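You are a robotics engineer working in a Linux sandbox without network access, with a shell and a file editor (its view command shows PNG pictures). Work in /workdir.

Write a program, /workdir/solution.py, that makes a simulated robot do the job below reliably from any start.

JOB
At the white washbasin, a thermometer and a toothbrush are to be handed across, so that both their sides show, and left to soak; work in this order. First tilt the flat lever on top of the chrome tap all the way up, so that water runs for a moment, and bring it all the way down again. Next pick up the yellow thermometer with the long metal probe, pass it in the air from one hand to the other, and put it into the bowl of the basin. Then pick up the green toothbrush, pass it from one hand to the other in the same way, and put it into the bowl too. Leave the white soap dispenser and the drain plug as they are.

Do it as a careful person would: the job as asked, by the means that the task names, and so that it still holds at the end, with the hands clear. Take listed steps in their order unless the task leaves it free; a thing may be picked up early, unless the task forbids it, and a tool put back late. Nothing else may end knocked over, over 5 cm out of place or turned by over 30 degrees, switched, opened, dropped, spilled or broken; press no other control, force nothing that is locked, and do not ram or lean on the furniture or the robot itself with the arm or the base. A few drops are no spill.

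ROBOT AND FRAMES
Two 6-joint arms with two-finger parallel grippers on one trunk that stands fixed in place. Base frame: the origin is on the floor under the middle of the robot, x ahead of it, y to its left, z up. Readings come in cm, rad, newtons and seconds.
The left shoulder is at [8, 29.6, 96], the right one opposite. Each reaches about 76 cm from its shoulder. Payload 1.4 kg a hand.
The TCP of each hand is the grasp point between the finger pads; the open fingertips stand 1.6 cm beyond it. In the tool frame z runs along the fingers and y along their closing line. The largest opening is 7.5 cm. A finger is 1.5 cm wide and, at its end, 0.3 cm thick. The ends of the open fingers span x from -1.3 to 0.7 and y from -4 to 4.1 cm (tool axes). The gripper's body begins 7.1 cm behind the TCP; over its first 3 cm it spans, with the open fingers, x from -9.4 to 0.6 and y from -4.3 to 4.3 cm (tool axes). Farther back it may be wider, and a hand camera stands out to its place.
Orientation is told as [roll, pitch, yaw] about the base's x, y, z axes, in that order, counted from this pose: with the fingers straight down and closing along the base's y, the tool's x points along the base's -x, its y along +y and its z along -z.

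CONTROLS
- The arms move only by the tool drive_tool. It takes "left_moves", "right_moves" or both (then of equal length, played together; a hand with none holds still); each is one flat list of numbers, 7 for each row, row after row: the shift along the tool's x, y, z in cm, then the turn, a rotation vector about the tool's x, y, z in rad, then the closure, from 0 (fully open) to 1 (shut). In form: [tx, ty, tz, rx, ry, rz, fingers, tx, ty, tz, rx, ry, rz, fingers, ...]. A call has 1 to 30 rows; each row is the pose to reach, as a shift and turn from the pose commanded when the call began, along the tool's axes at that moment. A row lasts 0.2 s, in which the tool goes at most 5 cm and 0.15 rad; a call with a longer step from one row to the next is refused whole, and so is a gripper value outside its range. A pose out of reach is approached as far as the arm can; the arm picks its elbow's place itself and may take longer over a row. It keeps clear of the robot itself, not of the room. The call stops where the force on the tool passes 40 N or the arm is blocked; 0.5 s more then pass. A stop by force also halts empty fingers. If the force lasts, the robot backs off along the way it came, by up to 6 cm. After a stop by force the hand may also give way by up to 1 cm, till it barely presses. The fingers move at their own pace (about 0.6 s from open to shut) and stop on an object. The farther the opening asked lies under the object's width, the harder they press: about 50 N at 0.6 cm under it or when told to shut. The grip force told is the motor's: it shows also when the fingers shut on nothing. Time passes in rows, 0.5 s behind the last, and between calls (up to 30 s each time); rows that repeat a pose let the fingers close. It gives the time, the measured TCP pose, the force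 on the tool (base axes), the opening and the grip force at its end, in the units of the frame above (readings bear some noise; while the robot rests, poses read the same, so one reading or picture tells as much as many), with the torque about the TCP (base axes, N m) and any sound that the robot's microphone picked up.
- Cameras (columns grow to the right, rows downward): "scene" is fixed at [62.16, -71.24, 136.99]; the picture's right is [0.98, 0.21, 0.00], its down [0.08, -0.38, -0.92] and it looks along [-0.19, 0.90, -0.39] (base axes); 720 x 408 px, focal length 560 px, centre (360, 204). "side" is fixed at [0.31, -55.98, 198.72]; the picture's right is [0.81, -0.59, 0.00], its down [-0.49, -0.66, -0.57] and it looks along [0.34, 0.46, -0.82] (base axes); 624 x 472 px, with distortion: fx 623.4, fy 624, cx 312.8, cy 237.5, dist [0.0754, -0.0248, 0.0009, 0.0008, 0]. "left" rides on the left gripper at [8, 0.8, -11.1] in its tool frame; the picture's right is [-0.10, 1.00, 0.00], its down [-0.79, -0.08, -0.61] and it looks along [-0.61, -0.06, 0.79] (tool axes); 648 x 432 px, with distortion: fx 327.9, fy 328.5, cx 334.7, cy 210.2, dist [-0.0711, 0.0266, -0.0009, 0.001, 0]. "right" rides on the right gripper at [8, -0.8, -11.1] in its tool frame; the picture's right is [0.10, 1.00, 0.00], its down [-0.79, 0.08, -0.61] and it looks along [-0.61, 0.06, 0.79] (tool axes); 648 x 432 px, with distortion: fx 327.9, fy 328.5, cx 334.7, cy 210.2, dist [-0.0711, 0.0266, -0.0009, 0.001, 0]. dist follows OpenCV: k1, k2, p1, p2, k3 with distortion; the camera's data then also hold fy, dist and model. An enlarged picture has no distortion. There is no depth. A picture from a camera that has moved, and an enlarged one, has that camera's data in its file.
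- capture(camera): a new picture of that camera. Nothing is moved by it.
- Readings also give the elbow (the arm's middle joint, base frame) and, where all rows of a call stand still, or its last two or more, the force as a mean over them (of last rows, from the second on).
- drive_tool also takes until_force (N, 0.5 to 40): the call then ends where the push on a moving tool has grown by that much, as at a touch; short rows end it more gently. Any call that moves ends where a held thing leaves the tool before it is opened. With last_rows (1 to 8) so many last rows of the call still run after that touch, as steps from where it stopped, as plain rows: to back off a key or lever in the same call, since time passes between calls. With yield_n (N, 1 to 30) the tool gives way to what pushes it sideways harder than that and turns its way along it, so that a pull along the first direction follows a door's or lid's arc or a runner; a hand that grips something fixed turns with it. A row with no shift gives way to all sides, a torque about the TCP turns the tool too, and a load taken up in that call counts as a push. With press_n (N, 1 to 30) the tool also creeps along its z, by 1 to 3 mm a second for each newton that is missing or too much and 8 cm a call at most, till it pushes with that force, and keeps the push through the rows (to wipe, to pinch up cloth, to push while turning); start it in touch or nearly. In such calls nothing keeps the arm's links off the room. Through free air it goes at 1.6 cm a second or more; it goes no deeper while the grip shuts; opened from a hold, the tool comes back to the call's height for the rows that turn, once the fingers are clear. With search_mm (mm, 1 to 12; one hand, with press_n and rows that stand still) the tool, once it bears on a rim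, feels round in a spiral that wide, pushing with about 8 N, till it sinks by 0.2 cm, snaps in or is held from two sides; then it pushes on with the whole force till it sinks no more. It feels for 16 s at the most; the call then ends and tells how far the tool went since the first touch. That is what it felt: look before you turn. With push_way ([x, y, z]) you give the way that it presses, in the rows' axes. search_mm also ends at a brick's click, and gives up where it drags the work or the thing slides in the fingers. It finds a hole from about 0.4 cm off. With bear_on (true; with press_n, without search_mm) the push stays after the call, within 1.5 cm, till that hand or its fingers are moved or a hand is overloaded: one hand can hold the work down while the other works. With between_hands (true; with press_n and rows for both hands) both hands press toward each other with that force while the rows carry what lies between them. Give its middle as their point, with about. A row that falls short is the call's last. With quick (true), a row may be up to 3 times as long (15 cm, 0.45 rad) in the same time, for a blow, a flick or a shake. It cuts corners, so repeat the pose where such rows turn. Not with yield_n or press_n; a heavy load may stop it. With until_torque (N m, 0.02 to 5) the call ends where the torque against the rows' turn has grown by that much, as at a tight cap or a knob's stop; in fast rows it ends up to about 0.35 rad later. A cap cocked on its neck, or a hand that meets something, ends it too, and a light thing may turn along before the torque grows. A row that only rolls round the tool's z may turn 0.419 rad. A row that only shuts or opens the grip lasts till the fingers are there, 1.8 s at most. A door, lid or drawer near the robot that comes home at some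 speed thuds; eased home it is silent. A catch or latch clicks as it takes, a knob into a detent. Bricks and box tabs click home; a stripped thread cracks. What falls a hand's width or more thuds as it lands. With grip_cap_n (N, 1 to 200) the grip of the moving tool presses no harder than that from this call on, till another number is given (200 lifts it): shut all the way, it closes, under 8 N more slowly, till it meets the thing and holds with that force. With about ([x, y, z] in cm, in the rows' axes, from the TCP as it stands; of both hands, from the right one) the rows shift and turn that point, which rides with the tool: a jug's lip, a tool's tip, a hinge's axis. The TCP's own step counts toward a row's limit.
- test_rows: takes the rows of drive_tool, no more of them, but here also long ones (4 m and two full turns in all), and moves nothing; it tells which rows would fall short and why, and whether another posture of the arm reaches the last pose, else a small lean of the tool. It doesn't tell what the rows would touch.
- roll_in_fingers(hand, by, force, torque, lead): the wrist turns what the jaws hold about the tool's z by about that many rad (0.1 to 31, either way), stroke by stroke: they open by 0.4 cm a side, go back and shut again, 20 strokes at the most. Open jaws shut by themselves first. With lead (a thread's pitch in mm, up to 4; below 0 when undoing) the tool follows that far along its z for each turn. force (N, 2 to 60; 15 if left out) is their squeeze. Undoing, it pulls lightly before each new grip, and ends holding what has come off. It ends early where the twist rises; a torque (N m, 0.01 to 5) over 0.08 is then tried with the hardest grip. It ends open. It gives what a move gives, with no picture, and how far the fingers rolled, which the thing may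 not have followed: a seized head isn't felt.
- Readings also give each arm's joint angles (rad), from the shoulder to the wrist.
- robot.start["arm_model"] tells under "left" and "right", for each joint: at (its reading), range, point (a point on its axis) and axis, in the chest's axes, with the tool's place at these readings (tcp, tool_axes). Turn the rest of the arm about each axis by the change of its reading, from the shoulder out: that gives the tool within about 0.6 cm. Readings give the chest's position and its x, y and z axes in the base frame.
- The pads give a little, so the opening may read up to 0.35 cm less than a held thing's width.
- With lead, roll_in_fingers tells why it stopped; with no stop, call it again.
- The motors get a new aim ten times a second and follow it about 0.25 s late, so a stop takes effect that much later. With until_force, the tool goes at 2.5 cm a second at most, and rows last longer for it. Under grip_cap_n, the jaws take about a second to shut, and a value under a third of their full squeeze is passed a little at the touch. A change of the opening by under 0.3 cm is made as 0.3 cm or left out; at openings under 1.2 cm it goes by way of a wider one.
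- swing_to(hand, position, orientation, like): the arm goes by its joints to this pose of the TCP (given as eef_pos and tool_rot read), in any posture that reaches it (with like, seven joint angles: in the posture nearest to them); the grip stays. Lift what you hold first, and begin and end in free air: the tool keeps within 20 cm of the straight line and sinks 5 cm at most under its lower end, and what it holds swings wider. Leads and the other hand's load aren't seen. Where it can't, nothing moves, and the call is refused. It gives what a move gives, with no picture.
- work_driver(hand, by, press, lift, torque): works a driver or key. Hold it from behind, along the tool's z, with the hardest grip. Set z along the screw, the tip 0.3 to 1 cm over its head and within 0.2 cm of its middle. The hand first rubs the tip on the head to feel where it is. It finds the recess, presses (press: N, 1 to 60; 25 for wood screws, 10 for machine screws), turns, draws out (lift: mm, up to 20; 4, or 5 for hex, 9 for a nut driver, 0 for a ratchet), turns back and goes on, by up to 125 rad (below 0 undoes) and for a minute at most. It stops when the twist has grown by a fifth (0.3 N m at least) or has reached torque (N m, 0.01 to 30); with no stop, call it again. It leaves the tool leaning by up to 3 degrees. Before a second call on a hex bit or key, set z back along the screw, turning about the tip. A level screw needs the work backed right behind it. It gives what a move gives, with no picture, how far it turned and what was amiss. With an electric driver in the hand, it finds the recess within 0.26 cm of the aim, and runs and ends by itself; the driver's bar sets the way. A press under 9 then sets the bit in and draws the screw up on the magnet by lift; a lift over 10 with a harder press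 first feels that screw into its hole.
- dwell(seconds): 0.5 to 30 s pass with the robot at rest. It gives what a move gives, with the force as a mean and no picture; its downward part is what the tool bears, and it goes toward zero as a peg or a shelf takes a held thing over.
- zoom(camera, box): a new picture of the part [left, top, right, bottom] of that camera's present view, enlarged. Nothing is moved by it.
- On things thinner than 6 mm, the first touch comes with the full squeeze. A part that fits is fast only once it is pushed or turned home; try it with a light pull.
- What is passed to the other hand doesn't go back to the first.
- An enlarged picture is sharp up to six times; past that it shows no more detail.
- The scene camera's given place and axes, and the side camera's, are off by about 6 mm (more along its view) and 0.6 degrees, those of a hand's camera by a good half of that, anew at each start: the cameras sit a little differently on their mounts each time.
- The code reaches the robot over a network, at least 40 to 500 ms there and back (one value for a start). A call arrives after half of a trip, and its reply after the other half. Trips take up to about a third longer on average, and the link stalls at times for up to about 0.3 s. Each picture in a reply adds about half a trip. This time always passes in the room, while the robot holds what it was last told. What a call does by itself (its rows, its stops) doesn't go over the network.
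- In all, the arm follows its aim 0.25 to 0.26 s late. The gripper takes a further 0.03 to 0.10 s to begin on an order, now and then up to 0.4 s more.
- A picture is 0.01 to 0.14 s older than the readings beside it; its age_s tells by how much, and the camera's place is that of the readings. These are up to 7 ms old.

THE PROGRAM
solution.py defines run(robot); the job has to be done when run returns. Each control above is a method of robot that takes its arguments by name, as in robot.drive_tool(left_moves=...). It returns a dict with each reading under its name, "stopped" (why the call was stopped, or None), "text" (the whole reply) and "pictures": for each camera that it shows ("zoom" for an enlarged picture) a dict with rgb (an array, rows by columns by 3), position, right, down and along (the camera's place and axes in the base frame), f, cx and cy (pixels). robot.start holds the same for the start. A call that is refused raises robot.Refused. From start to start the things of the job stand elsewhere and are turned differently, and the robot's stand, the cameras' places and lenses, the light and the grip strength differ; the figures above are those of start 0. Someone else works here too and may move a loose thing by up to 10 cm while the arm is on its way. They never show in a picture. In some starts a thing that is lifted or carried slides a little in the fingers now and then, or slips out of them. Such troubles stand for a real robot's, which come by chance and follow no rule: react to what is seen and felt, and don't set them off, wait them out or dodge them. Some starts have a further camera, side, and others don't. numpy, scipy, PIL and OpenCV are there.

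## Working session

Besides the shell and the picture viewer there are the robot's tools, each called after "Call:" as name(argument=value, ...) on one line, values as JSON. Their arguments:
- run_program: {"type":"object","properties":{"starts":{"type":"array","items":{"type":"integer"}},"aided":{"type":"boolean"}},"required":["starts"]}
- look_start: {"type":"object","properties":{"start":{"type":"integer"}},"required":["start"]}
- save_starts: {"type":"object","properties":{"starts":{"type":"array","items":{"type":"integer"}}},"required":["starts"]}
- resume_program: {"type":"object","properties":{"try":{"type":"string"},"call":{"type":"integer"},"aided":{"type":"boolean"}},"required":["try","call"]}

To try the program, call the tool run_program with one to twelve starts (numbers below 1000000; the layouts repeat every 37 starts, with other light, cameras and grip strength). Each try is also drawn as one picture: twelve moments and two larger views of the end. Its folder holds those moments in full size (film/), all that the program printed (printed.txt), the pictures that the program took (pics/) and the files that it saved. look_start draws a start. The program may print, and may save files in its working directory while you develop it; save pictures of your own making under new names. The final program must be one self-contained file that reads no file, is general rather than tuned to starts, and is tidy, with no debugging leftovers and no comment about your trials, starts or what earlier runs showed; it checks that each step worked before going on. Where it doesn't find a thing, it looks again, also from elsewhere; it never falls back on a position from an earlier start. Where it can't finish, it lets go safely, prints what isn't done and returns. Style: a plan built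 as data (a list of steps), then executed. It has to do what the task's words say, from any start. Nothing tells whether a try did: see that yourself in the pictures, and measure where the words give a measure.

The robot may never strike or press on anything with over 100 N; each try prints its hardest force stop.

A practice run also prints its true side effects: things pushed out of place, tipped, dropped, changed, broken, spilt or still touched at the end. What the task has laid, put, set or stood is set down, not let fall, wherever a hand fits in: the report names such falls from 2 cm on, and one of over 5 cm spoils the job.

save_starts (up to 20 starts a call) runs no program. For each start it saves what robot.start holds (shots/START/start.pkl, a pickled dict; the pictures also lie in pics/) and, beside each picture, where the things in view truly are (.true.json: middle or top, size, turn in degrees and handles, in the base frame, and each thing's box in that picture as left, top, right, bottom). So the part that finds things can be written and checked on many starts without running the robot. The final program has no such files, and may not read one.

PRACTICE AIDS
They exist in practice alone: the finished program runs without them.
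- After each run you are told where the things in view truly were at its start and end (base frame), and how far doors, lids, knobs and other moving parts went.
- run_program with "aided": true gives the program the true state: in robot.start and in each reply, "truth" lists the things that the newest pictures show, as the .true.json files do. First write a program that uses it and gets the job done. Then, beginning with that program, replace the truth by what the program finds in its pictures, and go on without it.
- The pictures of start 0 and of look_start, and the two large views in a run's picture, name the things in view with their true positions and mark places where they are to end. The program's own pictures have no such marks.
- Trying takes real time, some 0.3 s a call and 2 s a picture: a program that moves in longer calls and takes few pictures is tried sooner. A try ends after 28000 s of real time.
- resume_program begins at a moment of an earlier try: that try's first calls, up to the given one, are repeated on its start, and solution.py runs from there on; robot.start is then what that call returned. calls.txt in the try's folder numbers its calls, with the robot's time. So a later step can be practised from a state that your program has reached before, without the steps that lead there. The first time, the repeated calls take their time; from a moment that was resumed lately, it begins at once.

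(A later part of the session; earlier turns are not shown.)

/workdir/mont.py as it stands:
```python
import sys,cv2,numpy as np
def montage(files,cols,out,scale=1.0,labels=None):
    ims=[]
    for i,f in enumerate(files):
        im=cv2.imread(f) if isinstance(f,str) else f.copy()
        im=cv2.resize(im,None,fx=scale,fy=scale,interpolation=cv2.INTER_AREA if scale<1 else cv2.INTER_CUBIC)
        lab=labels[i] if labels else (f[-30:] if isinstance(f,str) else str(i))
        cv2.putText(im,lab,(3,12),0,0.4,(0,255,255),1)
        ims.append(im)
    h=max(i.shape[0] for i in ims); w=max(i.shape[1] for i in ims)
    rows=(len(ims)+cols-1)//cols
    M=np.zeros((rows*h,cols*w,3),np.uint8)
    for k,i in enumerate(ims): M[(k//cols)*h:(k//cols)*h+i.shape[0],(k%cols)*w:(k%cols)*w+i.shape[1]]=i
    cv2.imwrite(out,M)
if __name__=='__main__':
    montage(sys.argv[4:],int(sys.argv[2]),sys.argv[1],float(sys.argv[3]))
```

```bash
cd /workdir; md5sum solution.py final_v1.py; ls runs | tail -20; ls runs/034_start300 runs/034_start300/pics | head -120
```

```text
d9f39b9e6e92fefe2b9d70cd14e001e6  solution.py
d9f39b9e6e92fefe2b9d70cd14e001e6  final_v1.py
028_start214
029_start281
030_start280
031_start230
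032_start214
033_start265
033_start266
033_start278
034_start300
034_start301
034_start302
034_start303
034_start304
034_start305
034_start306
034_start307
034_start308
034_start309
034_start310
034_start311
runs/034_start300:
calls.txt
film
film.png
pics
printed.txt
solution.py

runs/034_start300/pics:
000_left.json
000_left.png
000_right.json
000_right.png
000_scene.json
000_scene.png
000_side.json
000_side.png
004_right.json
004_right.png
007_right.json
007_right.png
023_right.json
023_right.png
026_left.json
026_left.png
029_left.json
029_left.png
031_left.json
031_left.png
035_left.json
035_left.png
041_left.json
041_left.png
044_left.json
044_left.png
046_left.json
046_left.png
049_right.json
049_right.png
051_right.json
051_right.png
053_right.json
053_right.png
059_left.json
059_left.png
062_right.json
062_right.png
064_right.json
064_right.png
066_right.json
066_right.png
072_left.json
072_left.png
075_right.json
075_right.png
077_right.json
077_right.png
080_right.json
080_right.png
088_left.json
088_left.png
089_left.json
089_left.png
091_left.json
091_left.png
092_left.json
092_left.png
094_left.json
094_left.png
095_left.json
095_left.png
106_right.json
106_right.png
108_left.json
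108_left.png
111_right.json
111_right.png
115_right.json
115_right.png
120_left.json
120_left.png
125_right.json
125_right.png
130_left.json
130_left.png
132_left.json
132_left.png
134_left.json
134_left.png
139_left.json
139_left.png
144_left.json
144_left.png
147_left.json
147_left.png
149_right.json
149_right.png
153_right.json
153_right.png
156_right.json
156_right.png
164_right.json
164_right.png
167_right.json
167_right.png
172_right.json
172_right.png
177_left.json
177_left.png
179_left.json
179_left.png
184_left.json
184_left.png
187_left.json
187_left.png
189_right.json
189_right.png
191_right.json
191_right.png
193_right.json
```

```bash
cd /workdir; cat runs/034_start300/calls.txt | cut -c1-200 | head -200
```

```text
1 1.5 s drive_tool
2 5.0 s drive_tool
3 5.1 s capture
4 12.3 s drive_tool
5 12.4 s capture
6 15.1 s drive_tool
7 16.6 s drive_tool
8 22.0 s drive_tool
9 27.8 s drive_tool
10 29.4 s dwell
11 35.3 s drive_tool
12 41.3 s drive_tool
13 43.3 s drive_tool
14 48.3 s drive_tool
15 50.1 s drive_tool
16 50.2 s capture
17 54.7 s drive_tool
18 54.8 s capture
19 60.4 s drive_tool
20 60.5 s capture
21 65.0 s drive_tool
22 65.1 s capture
23 68.0 s drive_tool
24 69.0 s drive_tool
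25 69.2 s capture
26 72.6 s drive_tool
27 74.3 s drive_tool
28 75.7 s drive_tool
29 77.7 s drive_tool
30 77.8 s capture
31 88.0 s drive_tool
32 88.1 s capture
33 92.9 s drive_tool
34 93.0 s capture
35 100.6 s drive_tool
36 100.7 s capture
37 103.4 s drive_tool
38 103.5 s capture
39 105.7 s drive_tool
40 105.8 s capture
41 108.1 s drive_tool
42 109.5 s drive_tool
43 111.1 s drive_tool
44 113.4 s drive_tool
45 113.5 s capture
46 116.5 s drive_tool
47 116.6 s capture
48 119.1 s drive_tool
49 119.2 s capture
50 121.3 s drive_tool
51 121.4 s capture
52 123.7 s drive_tool
53 125.0 s drive_tool
54 126.7 s drive_tool
55 129.3 s drive_tool
56 129.3 s capture
57 132.6 s drive_tool
58 132.7 s capture
59 135.6 s drive_tool
60 135.7 s capture
61 137.9 s drive_tool
62 138.9 s drive_tool
63 139.0 s capture
64 141.2 s drive_tool
65 142.6 s drive_tool
66 144.2 s drive_tool
67 149.9 s drive_tool
68 151.5 s drive_tool
69 151.6 s capture
70 158.3 s capture
71 164.8 s capture
72 169.9 s capture
73 175.0 s capture
74 179.9 s capture
75 188.3 s drive_tool
76 189.7 s drive_tool
77 191.7 s drive_tool
78 199.7 s drive_tool
79 201.1 s drive_tool
80 202.7 s drive_tool
81 204.2 s drive_tool
82 204.2 s capture
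83 208.3 s drive_tool
84 208.4 s capture
85 211.8 s drive_tool
86 211.9 s capture
87 216.6 s drive_tool
88 227.8 s drive_tool
89 227.9 s capture
90 233.9 s drive_tool
91 235.6 s drive_tool
92 241.6 s drive_tool
93 241.7 s capture
94 252.3 s drive_tool
95 253.9 s drive_tool
96 260.0 s drive_tool
97 260.1 s capture
98 266.6 s drive_tool
99 268.6 s drive_tool
100 277.9 s drive_tool
101 278.0 s capture
102 286.8 s drive_tool
103 286.9 s capture
104 292.5 s drive_tool
105 292.6 s capture
106 295.1 s drive_tool
107 296.1 s drive_tool
108 297.1 s drive_tool
109 297.2 s capture
110 300.0 s drive_tool
111 301.6 s drive_tool
112 303.0 s drive_tool
113 305.1 s drive_tool
114 305.2 s capture
115 313.2 s drive_tool
116 313.4 s capture
117 320.8 s drive_tool
118 320.9 s capture
119 323.9 s drive_tool
120 324.9 s drive_tool
121 325.9 s drive_tool
122 326.0 s capture
123 328.1 s drive_tool
124 329.1 s drive_tool
125 329.2 s capture
126 331.7 s drive_tool
127 333.3 s drive_tool
128 335.7 s drive_tool
129 337.1 s drive_tool
130 343.4 s drive_tool
131 345.0 s drive_tool
132 345.1 s capture
133 360.1 s drive_tool
134 360.1 s capture
135 362.5 s drive_tool
136 364.5 s drive_tool
137 365.9 s drive_tool
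138 368.1 s drive_tool
139 368.2 s capture
140 373.8 s drive_tool
141 375.4 s drive_tool
142 381.2 s drive_tool
143 381.3 s capture
144 383.9 s drive_tool
145 384.0 s capture
146 387.3 s drive_tool
147 388.7 s drive_tool
148 390.1 s drive_tool
149 392.2 s drive_tool
150 392.3 s capture
151 402.1 s drive_tool
152 402.2 s capture
153 409.1 s drive_tool
154 409.2 s capture
155 412.4 s drive_tool
156 412.4 s capture
157 414.6 s drive_tool
158 414.7 s capture
159 417.2 s drive_tool
160 418.8 s drive_tool
161 421.2 s drive_tool
162 422.6 s drive_tool
163 430.0 s drive_tool
164 431.8 s drive_tool
165 431.9 s capture
166 448.2 s drive_tool
167 451.5 s drive_tool
168 451.6 s capture
169 453.9 s drive_tool
170 455.7 s drive_tool
171 457.8 s drive_tool
172 460.0 s drive_tool
173 460.1 s capture
174 467.8 s drive_tool
175 469.6 s drive_tool
```

```bash
cd /workdir; P=runs/034_start300/pics; python3 mont.py v/a.png 4 0.62 $P/044_left.png $P/046_left.png $P/049_right.png $P/051_right.png $P/053_right.png $P/059_left.png $P/062_right.png $P/064_right.png $P/066_right.png $P/072_left.png $P/075_right.png $P/077_right.png $P/080_right.png $P/088_left.png $P/089_left.png $P/095_left.png; cat src/j_*.py | head -420; ls src; wc -l src/*
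```

```text
# ---------------------------------------------------------------- passing across

OPPOSITE = pose(axes=rot(np.pi * X))


def seat(thing):
    """A frame of the held thing, in the tool's: along the handle to the camera, and with its z towards the hand."""
    along = thing.grip[:3, 0] * np.sign(thing.grip[0, 0])
    return pose(thing.grip[:3, 3], axes_from(np.cross(Y, along), along))


def second_grasp(thing, lean):
    """Where the other hand takes the held thing, from the opposite side: its tool's pose in the holder's tool frame."""
    def cost(tool):
        outward = np.linalg.norm(tool[:3, 3] - thing.grip[:3, 3]) / thing.half[0]
        return lack(finger_gap(np.eye(4), tool), 2.2) + 0.05 * outward ** 2

    offsets = np.linspace(-1, 1, 21) * (thing.half[0] - 1.7)
    return min((seat(thing) @ OPPOSITE @ grasp(offset, 0.3, lean) for offset in offsets), key=cost)


def reach_cost(taker, tool, least):
    return arm_cost(taker, [backed(tool, by) for by in (-2.5, 0, 8)], taker.cell.lying(), least)


def plan_pass(cell, thing):
    """The giver's tool pose over the bowl, or None. Both cameras are on the robot's side."""
    giver, taker, lying = thing.holder, cell.other(thing.holder), cell.lying()
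    grasps, options = {lean: second_grasp(thing, lean) for lean in (18, 28)}, []
    held = np.r_[gripper_balls(6.0, giver.side), thing.balls(thing.grip)]
    places = itertools.product((-20, -23), (3, 7, 11), (92.5, 95))
    for (x, y, z), heading, pitch in itertools.product(places, (115, 126, 137, 150), (0, 12, 24)):
        frame = pose([x, y, z], rot(heading * DEG * Z) @ rot(-pitch * DEG * Y) @ axes_from(-giver.side * Y, X))
        tool = frame @ inv(seat(thing))
        from_plug = carry_balls(tool, thing.balls(thing.grip))[:, :2] - PLUG[:2]
        over_plug = lack(np.linalg.norm(from_plug, axis=1).min(), PLUG_RADIUS + 3)
        cost = 0.05 * (z - 92.5) + (pitch / 60) ** 2 + 0.4 * over_plug + 0.02 * abs(y - 5) + missed_before(thing, tool)
        for lean, second in grasps.items():
            both = carry_balls(tool, np.r_[held, carry_balls(second, gripper_balls(FULL_OPENING, taker.side))])
            options.append((cost + 3 * lack(cell.room(both, lying), 3.5) + 0.1 * (lean < 20), tool, tool @ second))
    best = cheapest(options, lambda tool, second: arm_cost(giver, [tool], lying, 2.5) + reach_cost(taker, second, 3.0))
    return None if best is None else best[0]


def reach_across(giver, taker):
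    """Bring the taker's open fingers round the held thing. Gives the thing's pose as the taker sees it, or None."""
    thing, views = giver.load, []
    frame = giver.tool() @ thing.grip
    options = [(((lean - 26) / 25) ** 2, second_grasp(thing, lean)) for lean in (12, 18, 23, 28, 33)]
    best = cheapest(options, lambda second: reach_cost(taker, giver.tool() @ second, 1.8))
    if best is None:
        return None
    for distance in (7.0, 3.5, 0.0):
        giver.feel_load()
        goal = backed(frame @ inv(thing.grip) @ best[0], distance)
        if not (taker.settle(goal, within=0.25, step=1.0) if views else taker.travel(goal, FULL_OPENING - 1.5)):
            return None
        views.append(taker.look(at_basin=not views))
        fit = thing.fit(giver.tool() @ thing.grip, Thing.OFFERED, views)
        frame = frame if fit is None else fit[0]
    return frame


def pass_across(cell, name):
    thing = cell.things[name]
    if thing.holder in (None, thing.taker):
        return
    giver, taker = thing.holder, cell.other(thing.holder)
    for _ in range(4):
        offer = plan_pass(cell, thing)
        if offer is None or not giver.travel(offer, step=2.0):
            stand_by(taker)
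            check_grip(giver)
            continue
        check_grip(giver)
        frame = reach_across(giver, taker)
        if frame is not None and pinch(taker, thing):
            taker.hold(giver.release(), frame)
            thing.taker = taker
            giver.set_opening(taker.width + 2.5)
            giver.slide(backed(giver.tool(), 7), step=1.0, push=NO_PUSH)
            taker.set_opening(0, push=NO_PUSH)
            return
        thing.missed.append(offer)
        if apart(taker.tool(), giver.tool())[0] < 12:
            taker.slide(backed(taker.tool(), 6), push=NO_PUSH)
    raise Setback(f"the {name} couldn't be passed across")


# ---------------------------------------------------------------- laying in the bowl

def touching_down(hand, tool):
    """The tool's pose, raised or lowered till the held thing or the opened fingers are just over the basin."""
    thing = hand.load
    fingers = gripper_balls(round(hand.width + 1.2, 1), hand.side)
    return landed(tool, np.r_[fingers, thing.balls(thing.grip), carry_balls(thing.grip, thing.spared)])


def lowered(hand, rest, tilt):
    """The tool's pose when the held thing, so tilted, is as near to a resting pose as it can come, and its fall."""
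    sign = np.sign(hand.load.grip[0, 0])
    tool = pose(rest[:3, 3], axes_from(rest[:3, 2], sign * rest[:3, 0]) @ rot(tilt * DEG * Y)) @ inv(seat(hand.load))
    down = touching_down(hand, tool)
    return down, down[2, 3] - tool[2, 3]


def plan_lay(cell, hand, tilt):
    """Where in the bowl the held thing is best laid, or None. One on its edge is rolled, so as to sink on its face."""
    thing, lying, others, options = hand.load, cell.lying(), cell.obstacles(hand), []
    places = itertools.product(np.arange(-28, -11, 1.5), np.arange(-12, 15, 2), np.arange(0, 360, 15))
    for (x, y, heading), roll in itertools.product(places, (-40, 40) if thing.on_edge else (0,)):
        way = rot(heading * DEG * Z) @ X
        rest = thing.resting(np.array([x, y, 0]) - thing.tail[0] / 2 * way, way) @ pose(axes=rot(roll * DEG * X))
        balls = thing.balls(rest)
        gaps = (room_distance(balls[:, :3]) - balls[:, 3]).min(), ball_gaps(balls, lying).min()
        height = balls[:, 2].max() - (DECK - BOWL_DEPTH)
        if min(gaps) > 0.8 and height < 4.5:
            tool, fall = lowered(hand, rest, tilt)
            hollow = rest[2, 3] - surface_height(rest[:3, 3]) - thing.half[2]
            off_middle = np.linalg.norm([x, y] - BOWL_MIDDLE)
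            cost = 2 * lack(gaps, 2.5) + (height / 4) ** 2 + 0.3 * fall + 0.5 * hollow + (off_middle / 12) ** 2
            cost += 3 * crowding(hand, tool, round(hand.width + 1.5, 1), lying) + missed_before(thing, tool)
            options.append((cost, rest, tool))
    best = cheapest(options, lambda _, tool: arm_cost(hand, [tool, shifted(tool, 5 * Z)], others))
    return None if best is None else best[0]


def let_go(hand, rest):
    """Open the fingers, and take the hand away from the thing, which is to come to this pose."""
    thing = hand.release()
    thing.pose = rest
    if thing.on_edge:
        thing.tip()
    hand.set_opening(hand.width + 1.5)
    hand.slide(shifted(backed(hand.tool(), 5), 2 * Z), step=1.0, push=NO_PUSH)


def bring_down(hand, rest, tilt):
    """Carry the held thing over its place, see that this is free, and lower it there. Tells whether it got there."""
    if not hand.travel(shifted(lowered(hand, rest, tilt)[0], 4 * Z), step=2.0):
        return False
    survey(hand, check_grip(hand))
    if ball_gaps(hand.load.balls(rest), hand.cell.lying()).min() < 0.2:
        return False
    tool = lowered(hand, rest, tilt)[0]
    if hand.settle(shifted(tool, 2 * Z), within=0.3):
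        hand.slide(tool, step=0.4)
    if hand.tool()[2, 3] < tool[2, 3] + 1.0:
        return True
    hand.slide(shifted(tool, 5 * Z), push=NO_PUSH)
    return False


def lay_in_bowl(cell, name):
    thing = cell.things[name]
    hand = thing.holder
    if hand is None:
        return
    stand_by(cell.other(hand))
    for tilt in (0, 0, 12, -12, 24, 0):
        check_grip(hand)
        rest = plan_lay(cell, hand, tilt)
        if rest is not None and bring_down(hand, rest, tilt):
            let_go(hand, rest)
            if thing not in survey(hand):
                thing.pose = None
                look_for(cell, thing)
            break
        if rest is not None:
            thing.missed.append(lowered(hand, rest, tilt)[0])
    if not in_bowl(thing):
        raise Setback(f"the {name} didn't come to lie in the bowl")


def set_down(cell, name):
    """Lower a thing that is still held straight onto the basin, and let it go."""
    hand = cell.things[name].holder
    if hand is not None:
        hand.slide(touching_down(hand, hand.tool()), step=0.5)
        let_go(hand, None)
a_geom.py
b_world.py
c_arm.py
d_view.py
e_locate.py
f_hand.py
g_things.py
h_tap.py
i_pick.py
j_pass.py
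k_run.py
  118 src/a_geom.py
   49 src/b_world.py
  125 src/c_arm.py
  151 src/d_view.py
  138 src/e_locate.py
  331 src/f_hand.py
  200 src/g_things.py
  114 src/h_tap.py
  262 src/i_pick.py
  182 src/j_pass.py
   62 src/k_run.py
 1732 total
```

View /workdir/v/a.png

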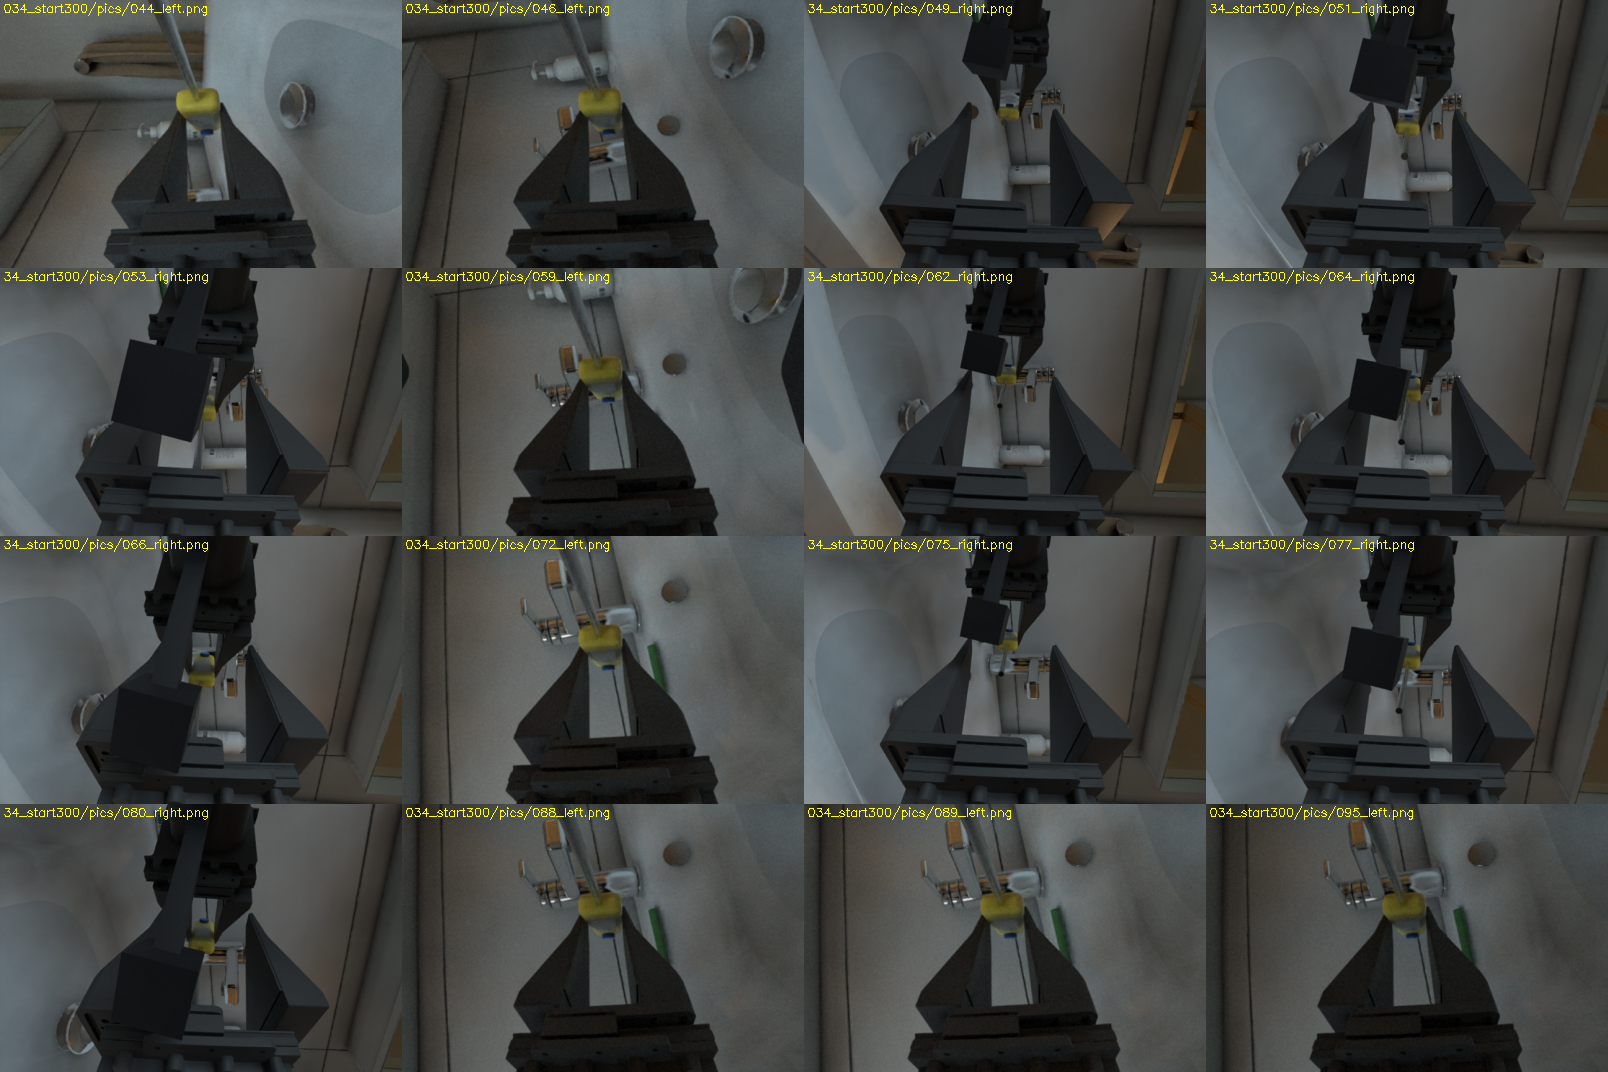

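```bash
cd /workdir; P=runs/034_start300/pics; ls runs/034_start303/pics/*.png | xargs -n1 basename | tr '\n' ' '; echo; ls runs/034_start311/pics/*.png | xargs -n1 basename | tr '\n' ' '; echo;  ls runs/034_start307/pics/*.png | xargs -n1 basename | tr '\n' ' '; python3 mont.py v/a.png 4 0.62 $P/035_left.png $P/041_left.png $P/044_left.png $P/106_right.png $P/108_left.png $P/111_right.png $P/125_right.png $P/130_left.png $P/134_left.png $P/139_left.png $P/144_left.png $P/147_left.png $P/149_right.png $P/153_right.png $P/156_right.png $P/164_right.png; cat src/k_run.py src/i_pick.py
```

```text
000_left.png 000_right.png 000_scene.png 000_side.png 003_right.png 007_right.png 026_right.png 029_left.png 032_left.png 035_left.png 039_left.png 046_left.png 050_left.png 053_right.png 055_right.png 057_right.png 066_right.png 069_right.png 075_right.png 080_left.png 085_left.png 091_left.png 093_left.png 096_right.png 099_right.png 101_right.png 109_right.png 112_right.png 119_right.png 
000_left.png 000_right.png 000_scene.png 000_side.png 003_right.png 006_right.png 024_right.png 027_left.png 030_left.png 032_left.png 037_left.png 043_left.png 050_right.png 053_left.png 055_left.png 061_left.png 068_right.png 070_left.png 073_left.png 075_left.png 078_left.png 085_left.png 091_right.png 093_left.png 096_right.png 100_left.png 102_left.png 107_left.png 114_left.png 117_left.png 122_left.png 126_left.png 130_left.png 136_left.png 140_left.png 142_right.png 144_right.png 147_right.png 156_right.png 158_right.png 165_right.png 170_left.png 174_left.png 179_left.png 183_left.png 185_right.png 187_right.png 189_right.png 197_right.png 200_right.png 205_right.png 
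000_left.png 000_right.png 000_scene.png 000_side.png 003_right.png 007_right.png 023_right.png 026_left.png 028_left.png 031_left.png 033_left.png 040_left.png 047_right.png 050_left.png 052_left.png 056_left.png 062_left.png 066_left.png 069_right.png 071_right.png 073_right.png 082_right.png 085_right.png 090_right.png 095_left.png 100_left.png 105_left.png 108_left.png 110_right.png 113_right.png 116_right.png 124_right.png 126_right.png 133_right.png 

# ---------------------------------------------------------------- the job

def look_over(cell):
    """Let the left hand find its bearings, and both hands see the things."""
    for hand, lookout in ((cell.right, 0), (cell.left, 0), (cell.left, 1)):
        if hand.travel(LOOKOUTS[hand.name][lookout], FULL_OPENING):
            survey(hand)


def stand_back(cell):
    if not all([stand_by(cell.left), stand_by(cell.right)]):
        raise Setback("the hands didn't come clear")


Step = collections.namedtuple("Step", "part action arguments", defaults=[()])
TRIES = 5  # for each part of the job; after a setback that part is begun again

PLAN = [
    Step("finding the basin", find_basin),
    Step("running the tap", fork_lever),
    Step("running the tap", swing_lever, ["up"]),
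    Step("running the tap", let_run, [1.0]),
    Step("running the tap", swing_lever, ["down"]),
    Step("running the tap", leave_lever),
    Step("looking for the things", look_over),
    *(Step(f"handing the {name} across into the bowl", action, [name])
      for name in ("thermometer", "toothbrush") for action in (pick_up, pass_across, lay_in_bowl)),
    Step("taking the hands away", stand_back),
]


def troubles(robot):
    """What a step may fail by: its own checks, a refused call, or a picture that can't be worked out."""
    return Setback, robot.Refused, ValueError, cv2.error


def make_safe(cell):
    """Leave the tap shut, what is held laid down and the hands clear, as far as each of these can be done."""
    at_lever = apart(cell.right.tool(), fork_pose(cell.lever))[0] < 3
    actions = [(swing_lever, "down"), (leave_lever,)] * bool(at_lever)
    actions += [(action, name) for name in cell.things for action in (lay_in_bowl, set_down)]
    for action, *arguments in actions + [(stand_back,)] * cell.bearings.found:
        with contextlib.suppress(*troubles(cell.robot)):
            action(cell, *arguments)


def run(robot):
    cell, parts, setbacks, index = Cell(robot), [step.part for step in PLAN], collections.Counter(), 0
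    while index < len(PLAN):
        step = PLAN[index]
        try:
            step.action(cell, *step.arguments)
            index += 1
        except troubles(robot) as trouble:
            make_safe(cell)
            setbacks[step.part] += 1
            index = parts.index(step.part)
            if setbacks[step.part] == TRIES:
                print(f"Not done: {', '.join(dict.fromkeys(parts[index:]))} ({trouble}).")
                return


# ---------------------------------------------------------------- picking up

def grasp(offset, depth, lean, sign=1, roll=0, turn=0):
    """A tool pose in a thing's frame: from above, with the camera towards its +x or -x end and leaning that way.

    The handle's axis passes between the fingers at this offset from its middle, and at this depth beyond the TCP.
    """
    axes = rot(turn * DEG * Z) @ rot(roll * DEG * X) @ axes_from(-Z, sign * X) @ rot(-lean * DEG * Y)
    return pose(offset * X - depth * axes[:, 2], axes)


def landed(tool, balls):
    """The tool's pose, raised or lowered till these balls (in its frame) just touch the basin."""
    balls = carry_balls(tool, balls)
    return shifted(tool, np.max(surface_height(balls[:, :3]) + balls[:, 3] - balls[:, 2]) * Z)


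def crowding(hand, tool, opening, others):
    """A cost for how close the gripper is to the room, the basin and other things, with its fingertips down.

    The camera stands out, so it also needs room on its way in and out.
    """
    balls = np.r_[gripper_balls(opening, hand.side), [camera_ball(hand.side, behind) for behind in (2, 4, 6)]]
    upper, balls = balls[:, 2] < -2, carry_balls(tool, balls)
    room, basin, things = Cell.gaps(balls, others)
    gaps = [room.min(), basin[upper].min()]
    return lack([*gaps, things.min()], [0.9, 1.2, 1.0]) + 10 * (min(gaps) < 0.05)


def shallowness(thing, tool, opening):
    """0 where both fingertips come down to the thing's underside, 1 where one only just reaches its top."""
    corners = [[[x, y * opening / 2, FINGER_TIP] for x in (-FINGER_EDGE, FINGER_EDGE)] for y in (-1, 1)]
    return max(0, 0.5 + carry(inv(thing.pose) @ tool, corners)[..., 2].min(1).max() / (2 * thing.half[2]))


def arm_cost(hand, tools, others, least=0.8):
    """A cost for the arm's postures at these tool poses; inf if it can't take one of them with the least gap."""
    cost = 0.0
    for q in map(hand.solve, tools):
        gaps = [0] if q is None else hand.cell.room(hand.links(q), others)
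        if min(gaps) < least:
            return np.inf
        cost += (hand.awkwardness(q) + lack(gaps, 3.0)) / len(tools)
    return cost


def missed_before(thing, tool):
    """A cost for a tool pose like one that didn't work."""
    return 0.6 * sum(np.all(np.less(apart(tool, each), [2.5, 14 * DEG])) for each in thing.missed)


def cheapest(options, further_cost):
    """Of options (cost, ...), the one whose cost and further cost are least together. None if none will do."""
    best, least = None, 10.0
    for option in sorted(options, key=lambda each: each[0]):
        if option[0] >= least:
            break
        total = option[0] + further_cost(*option[1:])
        if total < least:
            best, least = option[1:], total
    return best


def in_bowl(thing):
    return thing.pose is not None and thing.balls(thing.pose)[:, 2].max() < DECK - 2


def best_grasp(hand, thing, options):
    """Of options (cost, tool, opening), the grasp in the thing's frame and the opening that suit the arm, or None."""
    others = hand.cell.obstacles(hand, but=thing)
    best = cheapest(options, lambda tool, _: arm_cost(hand, [backed(tool, by) for by in (-1.5, 6)], others))
    return None if best is None else (inv(thing.pose) @ best[0], best[1])


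def plan_pick(cell, thing, hand):
    """The grasp and the opening with which this hand best picks the thing up, or None."""
    lying, options = cell.lying(but=thing), []
    shares = [-0.45, 0.45] + ([] if thing.taker is None else [0.1]) + ([-0.78, 0.78] if in_bowl(thing) else [])
    if thing.on_edge:  # the fingers then close on its faces, and must keep off the button
        shares = [0.1, 0.45, 0.78]
    leans, rolls, turns = (10, 22, 33, 42), (0, 6, -6, 11, -11, 14, -14, 17, -17, 21, -21), (-9, 0, 9)
    for share, lean, sign, roll, turn, play in itertools.product(shares, leans, (1, -1), rolls, turns, (2.2, 1.6, 1.2)):
        opening = round(2 * thing.half[1] + play, 1)
        grip = grasp(share * thing.half[0], 1.1, lean, sign, roll, turn)
        tool = landed(thing.pose @ grip, gripper_balls(opening, hand.side))
        cost = (roll / 25) ** 2 + (turn / 9) ** 2 / play + ((lean - 27) / 30) ** 2 + 0.4 * (2.2 - play) ** 2
        cost += 0.15 * (share * sign < 0) + 0.5 * (abs(share) > 0.5) + missed_before(thing, tool)
        cost += 2.5 * shallowness(thing, tool, opening) ** 2 + 3 * crowding(hand, tool, opening, lying)
        options.append((cost, tool, opening))
    return best_grasp(hand, thing, options)


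def handle_room(thing, by=0.0):
    """How far the handle, shifted by so much, lies from the wall, the tap and the plug."""
    spine = carry(thing.pose, np.outer(np.linspace(-1, 1, 7), thing.half[0] * X))
    return room_distance(spine + by).min() - thing.half[1]


def way_out(thing):
    """The level way across the handle in which it gains room."""
    across = unit(thing.pose[:3, 1] * [1, 1, 0])
    return max(across, -across, key=lambda way: handle_room(thing, way))


def plan_drag(cell, thing, hand):
    """As plan_pick, for a thing with no room behind it: one fingertip is to come down on the edge of that side."""
    lying, options, way, opening = cell.lying(but=thing), [], way_out(thing), 1.8
    shares = (-0.7, 0, 0.7) if thing.on_edge else (0, 0.45)
    rolls, bites = (0, 10, -10, 18, -18, 23, -23, 28, -28), (0, 0.2, 0.4, 0.6, 0.9)
    for share, lean, sign, roll, bite in itertools.product(shares, (10, 22, 33), (1, -1), rolls, bites):
        tool = thing.pose @ grasp(share * thing.half[0], 1.1, lean, sign, roll)
        tips = carry(tool, [[0, y * opening / 2, FINGER_TIP] for y in (-1, 1)]) - thing.pose[:3, 3]
        tool = shifted(tool, (bite - thing.half[1] - (tips @ way).min()) * way)
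        tool = landed(tool, gripper_balls(opening, hand.side))
        cost = 3 * bite + (roll / 40) ** 2 + ((lean - 27) / 30) ** 2 + missed_before(thing, tool)
        options.append((cost + crowding(hand, tool, opening, lying), tool, opening))
    return best_grasp(hand, thing, options)


def close_in(hand, thing, grip, opening):
    """Bring the open fingers close over the thing, while watching it. Tells whether all still lies as planned."""
    planned, on_edge, neighbours = thing.pose, thing.on_edge, hand.cell.lying(but=thing)
    if not hand.travel(backed(planned @ grip, 6), opening, margin=1.5):
        return False
    for distance in (3.0, None):
        if thing not in survey(hand):
            thing.pose = None
            return False
        shift, turn = apart(thing.pose, planned)
        before = crowding(hand, thing.pose @ grip, opening, neighbours)
        now = crowding(hand, thing.pose @ grip, opening, hand.cell.lying(but=thing))
        if shift > 1.5 or turn > 10 * DEG or now > 2 * before + 0.3 or thing.on_edge != on_edge:
            return False
        if distance is not None and not hand.settle(backed(thing.pose @ grip, distance), within=0.15):
            return False
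    return True


def draw_out(hand):
    """If part of the held thing is under the plug's cap, move it out from there by the shortest way."""
    thing = hand.load
    frame = hand.tool() @ thing.grip
    along = np.clip(carry(inv(frame), PLUG)[0], -thing.half[0], thing.half[0] + thing.tail[0])
    nearest = carry(frame, along * X) - PLUG
    radius = thing.half[1] if along < thing.half[0] + 1 else thing.tail[1]
    lacking = PLUG_RADIUS + radius + 0.8 - np.hypot(*nearest[:2])
    if nearest[2] < 0 < lacking:
        goal = shifted(hand.tool(), lacking * unit(nearest * [1, 1, 0]) + 0.5 * Z)
        hand.slide(goal, step=0.5, opening=0, push=NO_PUSH)


def lift(hand):
    """Raise the held thing off the basin, the way that has most room."""
    others, balls = hand.cell.obstacles(hand), hand.balls()

    def cost(by):
        crowded = sum(lack(hand.cell.room(balls + [*share * by, 0], others), 2.5) for share in (0.3, 0.6, 1))
        return crowded + 0.02 * np.linalg.norm(by)

    ways = np.array(list(itertools.product((-2, -1, 0), (-2, -1, 0, 1, 2), (3.5,))))
    hand.slide(shifted(hand.tool(), min(ways, key=cost)), step=0.7, opening=0, push=NO_PUSH)


def pinch(hand, thing, **options):
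    """Close the fingers on the thing's handle, and tell whether they hold it. If not, open them again.

    On a wide handle they are told to stop early, so that one finger alone can't shove it far.
    """
    before, width = hand.opening, 2 * thing.half[1]
    hand.set_opening(width - 0.7 if width > 2 else 0, **options)
    if -0.4 < hand.width - width < 0.7:
        return True
    hand.set_opening(before, push=NO_PUSH)
    return False


def take_up(hand, thing, grip):
    """Go down round the thing, shut the fingers, and lift it if they hold it."""
    tool = landed(thing.pose @ grip, gripper_balls(round(hand.width, 1), hand.side))
    hand.slide(backed(tool, -0.3), step=0.6)
    hand.drive([hand.q], push=-2.5 * Z, rest=2)
    if hand.tool()[2, 3] < tool[2, 3] + 0.8 and pinch(hand, thing, push=-2.5 * Z):
        hand.hold(thing, thing.pose)
        draw_out(hand)
        lift(hand)
    else:
        hand.slide(backed(tool, 6), push=NO_PUSH)


def drag(hand, thing, grip):
    """Set a fingertip on the thing's far edge, and draw it to where it has room to be picked up.

    On the deck the finger feels its way down the wall; in the bowl it keeps off the plug, and rises with the slope.
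    """
    tool, way = thing.pose @ grip, way_out(thing)
    rise = landed(shifted(tool, 2.5 * way), gripper_balls(hand.opening, hand.side))[2, 3] - tool[2, 3]
    feeling = NO_PUSH if in_bowl(thing) else -1.5 * way
    hand.slide(shifted(tool, 2.2 * Z), step=0.6, push=feeling)
    hand.slide(tool, step=0.4, push=feeling - 3 * Z, rest=2)
    hand.slide(shifted(tool, 2.5 * way + max(0, rise) * Z), step=0.3, push=-3 * Z)
    hand.slide(backed(hand.tool(), 6), push=NO_PUSH)
    if thing not in survey(hand):
        thing.pose = None


def check_grip(hand):
    """See how the thing now sits in the fingers; it may have slid along them or swung between them. Gives the view."""
    thing, view = hand.load, hand.look()
    for swung, slid in ((0, 0), (0, -2), (0, 2), (-25, 0), (25, 0), (0, -4), (0, 4)):
        guess = hand.tool() @ pose(axes=rot(swung * DEG * Y)) @ thing.grip @ pose(slid * X)
        fit = thing.fit(guess, Thing.IN_HAND, [view])
        if fit is not None and fit[1] > 0.6:
            thing.grip = inv(hand.tool()) @ thing.oriented(fit[0], thing.blue_vote(view, fit[0]))
            break
    return view


def choose(thing, methods, hands):
    """The first of these methods (planner, action) and hands that has a plan: hand, action, grasp, opening. Or None."""
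    for (planner, action), hand in itertools.product(methods, hands):
        stand_by(hand.cell.other(hand))
        plan = planner(hand.cell, thing, hand)
        if plan is not None:
            return hand, action, *plan
    return None


def pick_up(cell, name):
    """Take the thing in a hand. One that stands on its edge is first laid on its face.

    One that is in the bowl after its pass stays there if its taker can't get at it.
    """
    thing = cell.things[name]
    for attempt in range(6):
        if thing.pose is None:
            look_for(cell, thing)
        soaking = thing.taker is not None and in_bowl(thing)
        methods, hands = [(plan_pick, take_up)], [thing.taker or cell.left]
        if not soaking:
            hands.append(cell.other(hands[0]))
            if handle_room(thing) < 1.5:
                methods.insert(0 if attempt == 3 else 1, (plan_drag, drag))
        choice = choose(thing, methods, hands)
        if soaking and (choice is None or attempt == 5):
            return
        if choice is None:
            thing.pose = None
            raise Setback(f"no hand can get at the {name}")
        (hand, action, grip, opening), planned = choice, thing.pose
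        if close_in(hand, thing, grip, opening):
            action(hand, thing, grip)
        if thing.holder is None:
            if thing.pose is None or apart(thing.pose, planned)[0] < 1.5:
                thing.missed.append(planned @ grip)
        elif thing.on_edge and not soaking:
            lay_in_bowl(cell, name)
        else:
            check_grip(hand)
            return
    raise Setback(f"the {name} couldn't be picked up")
```

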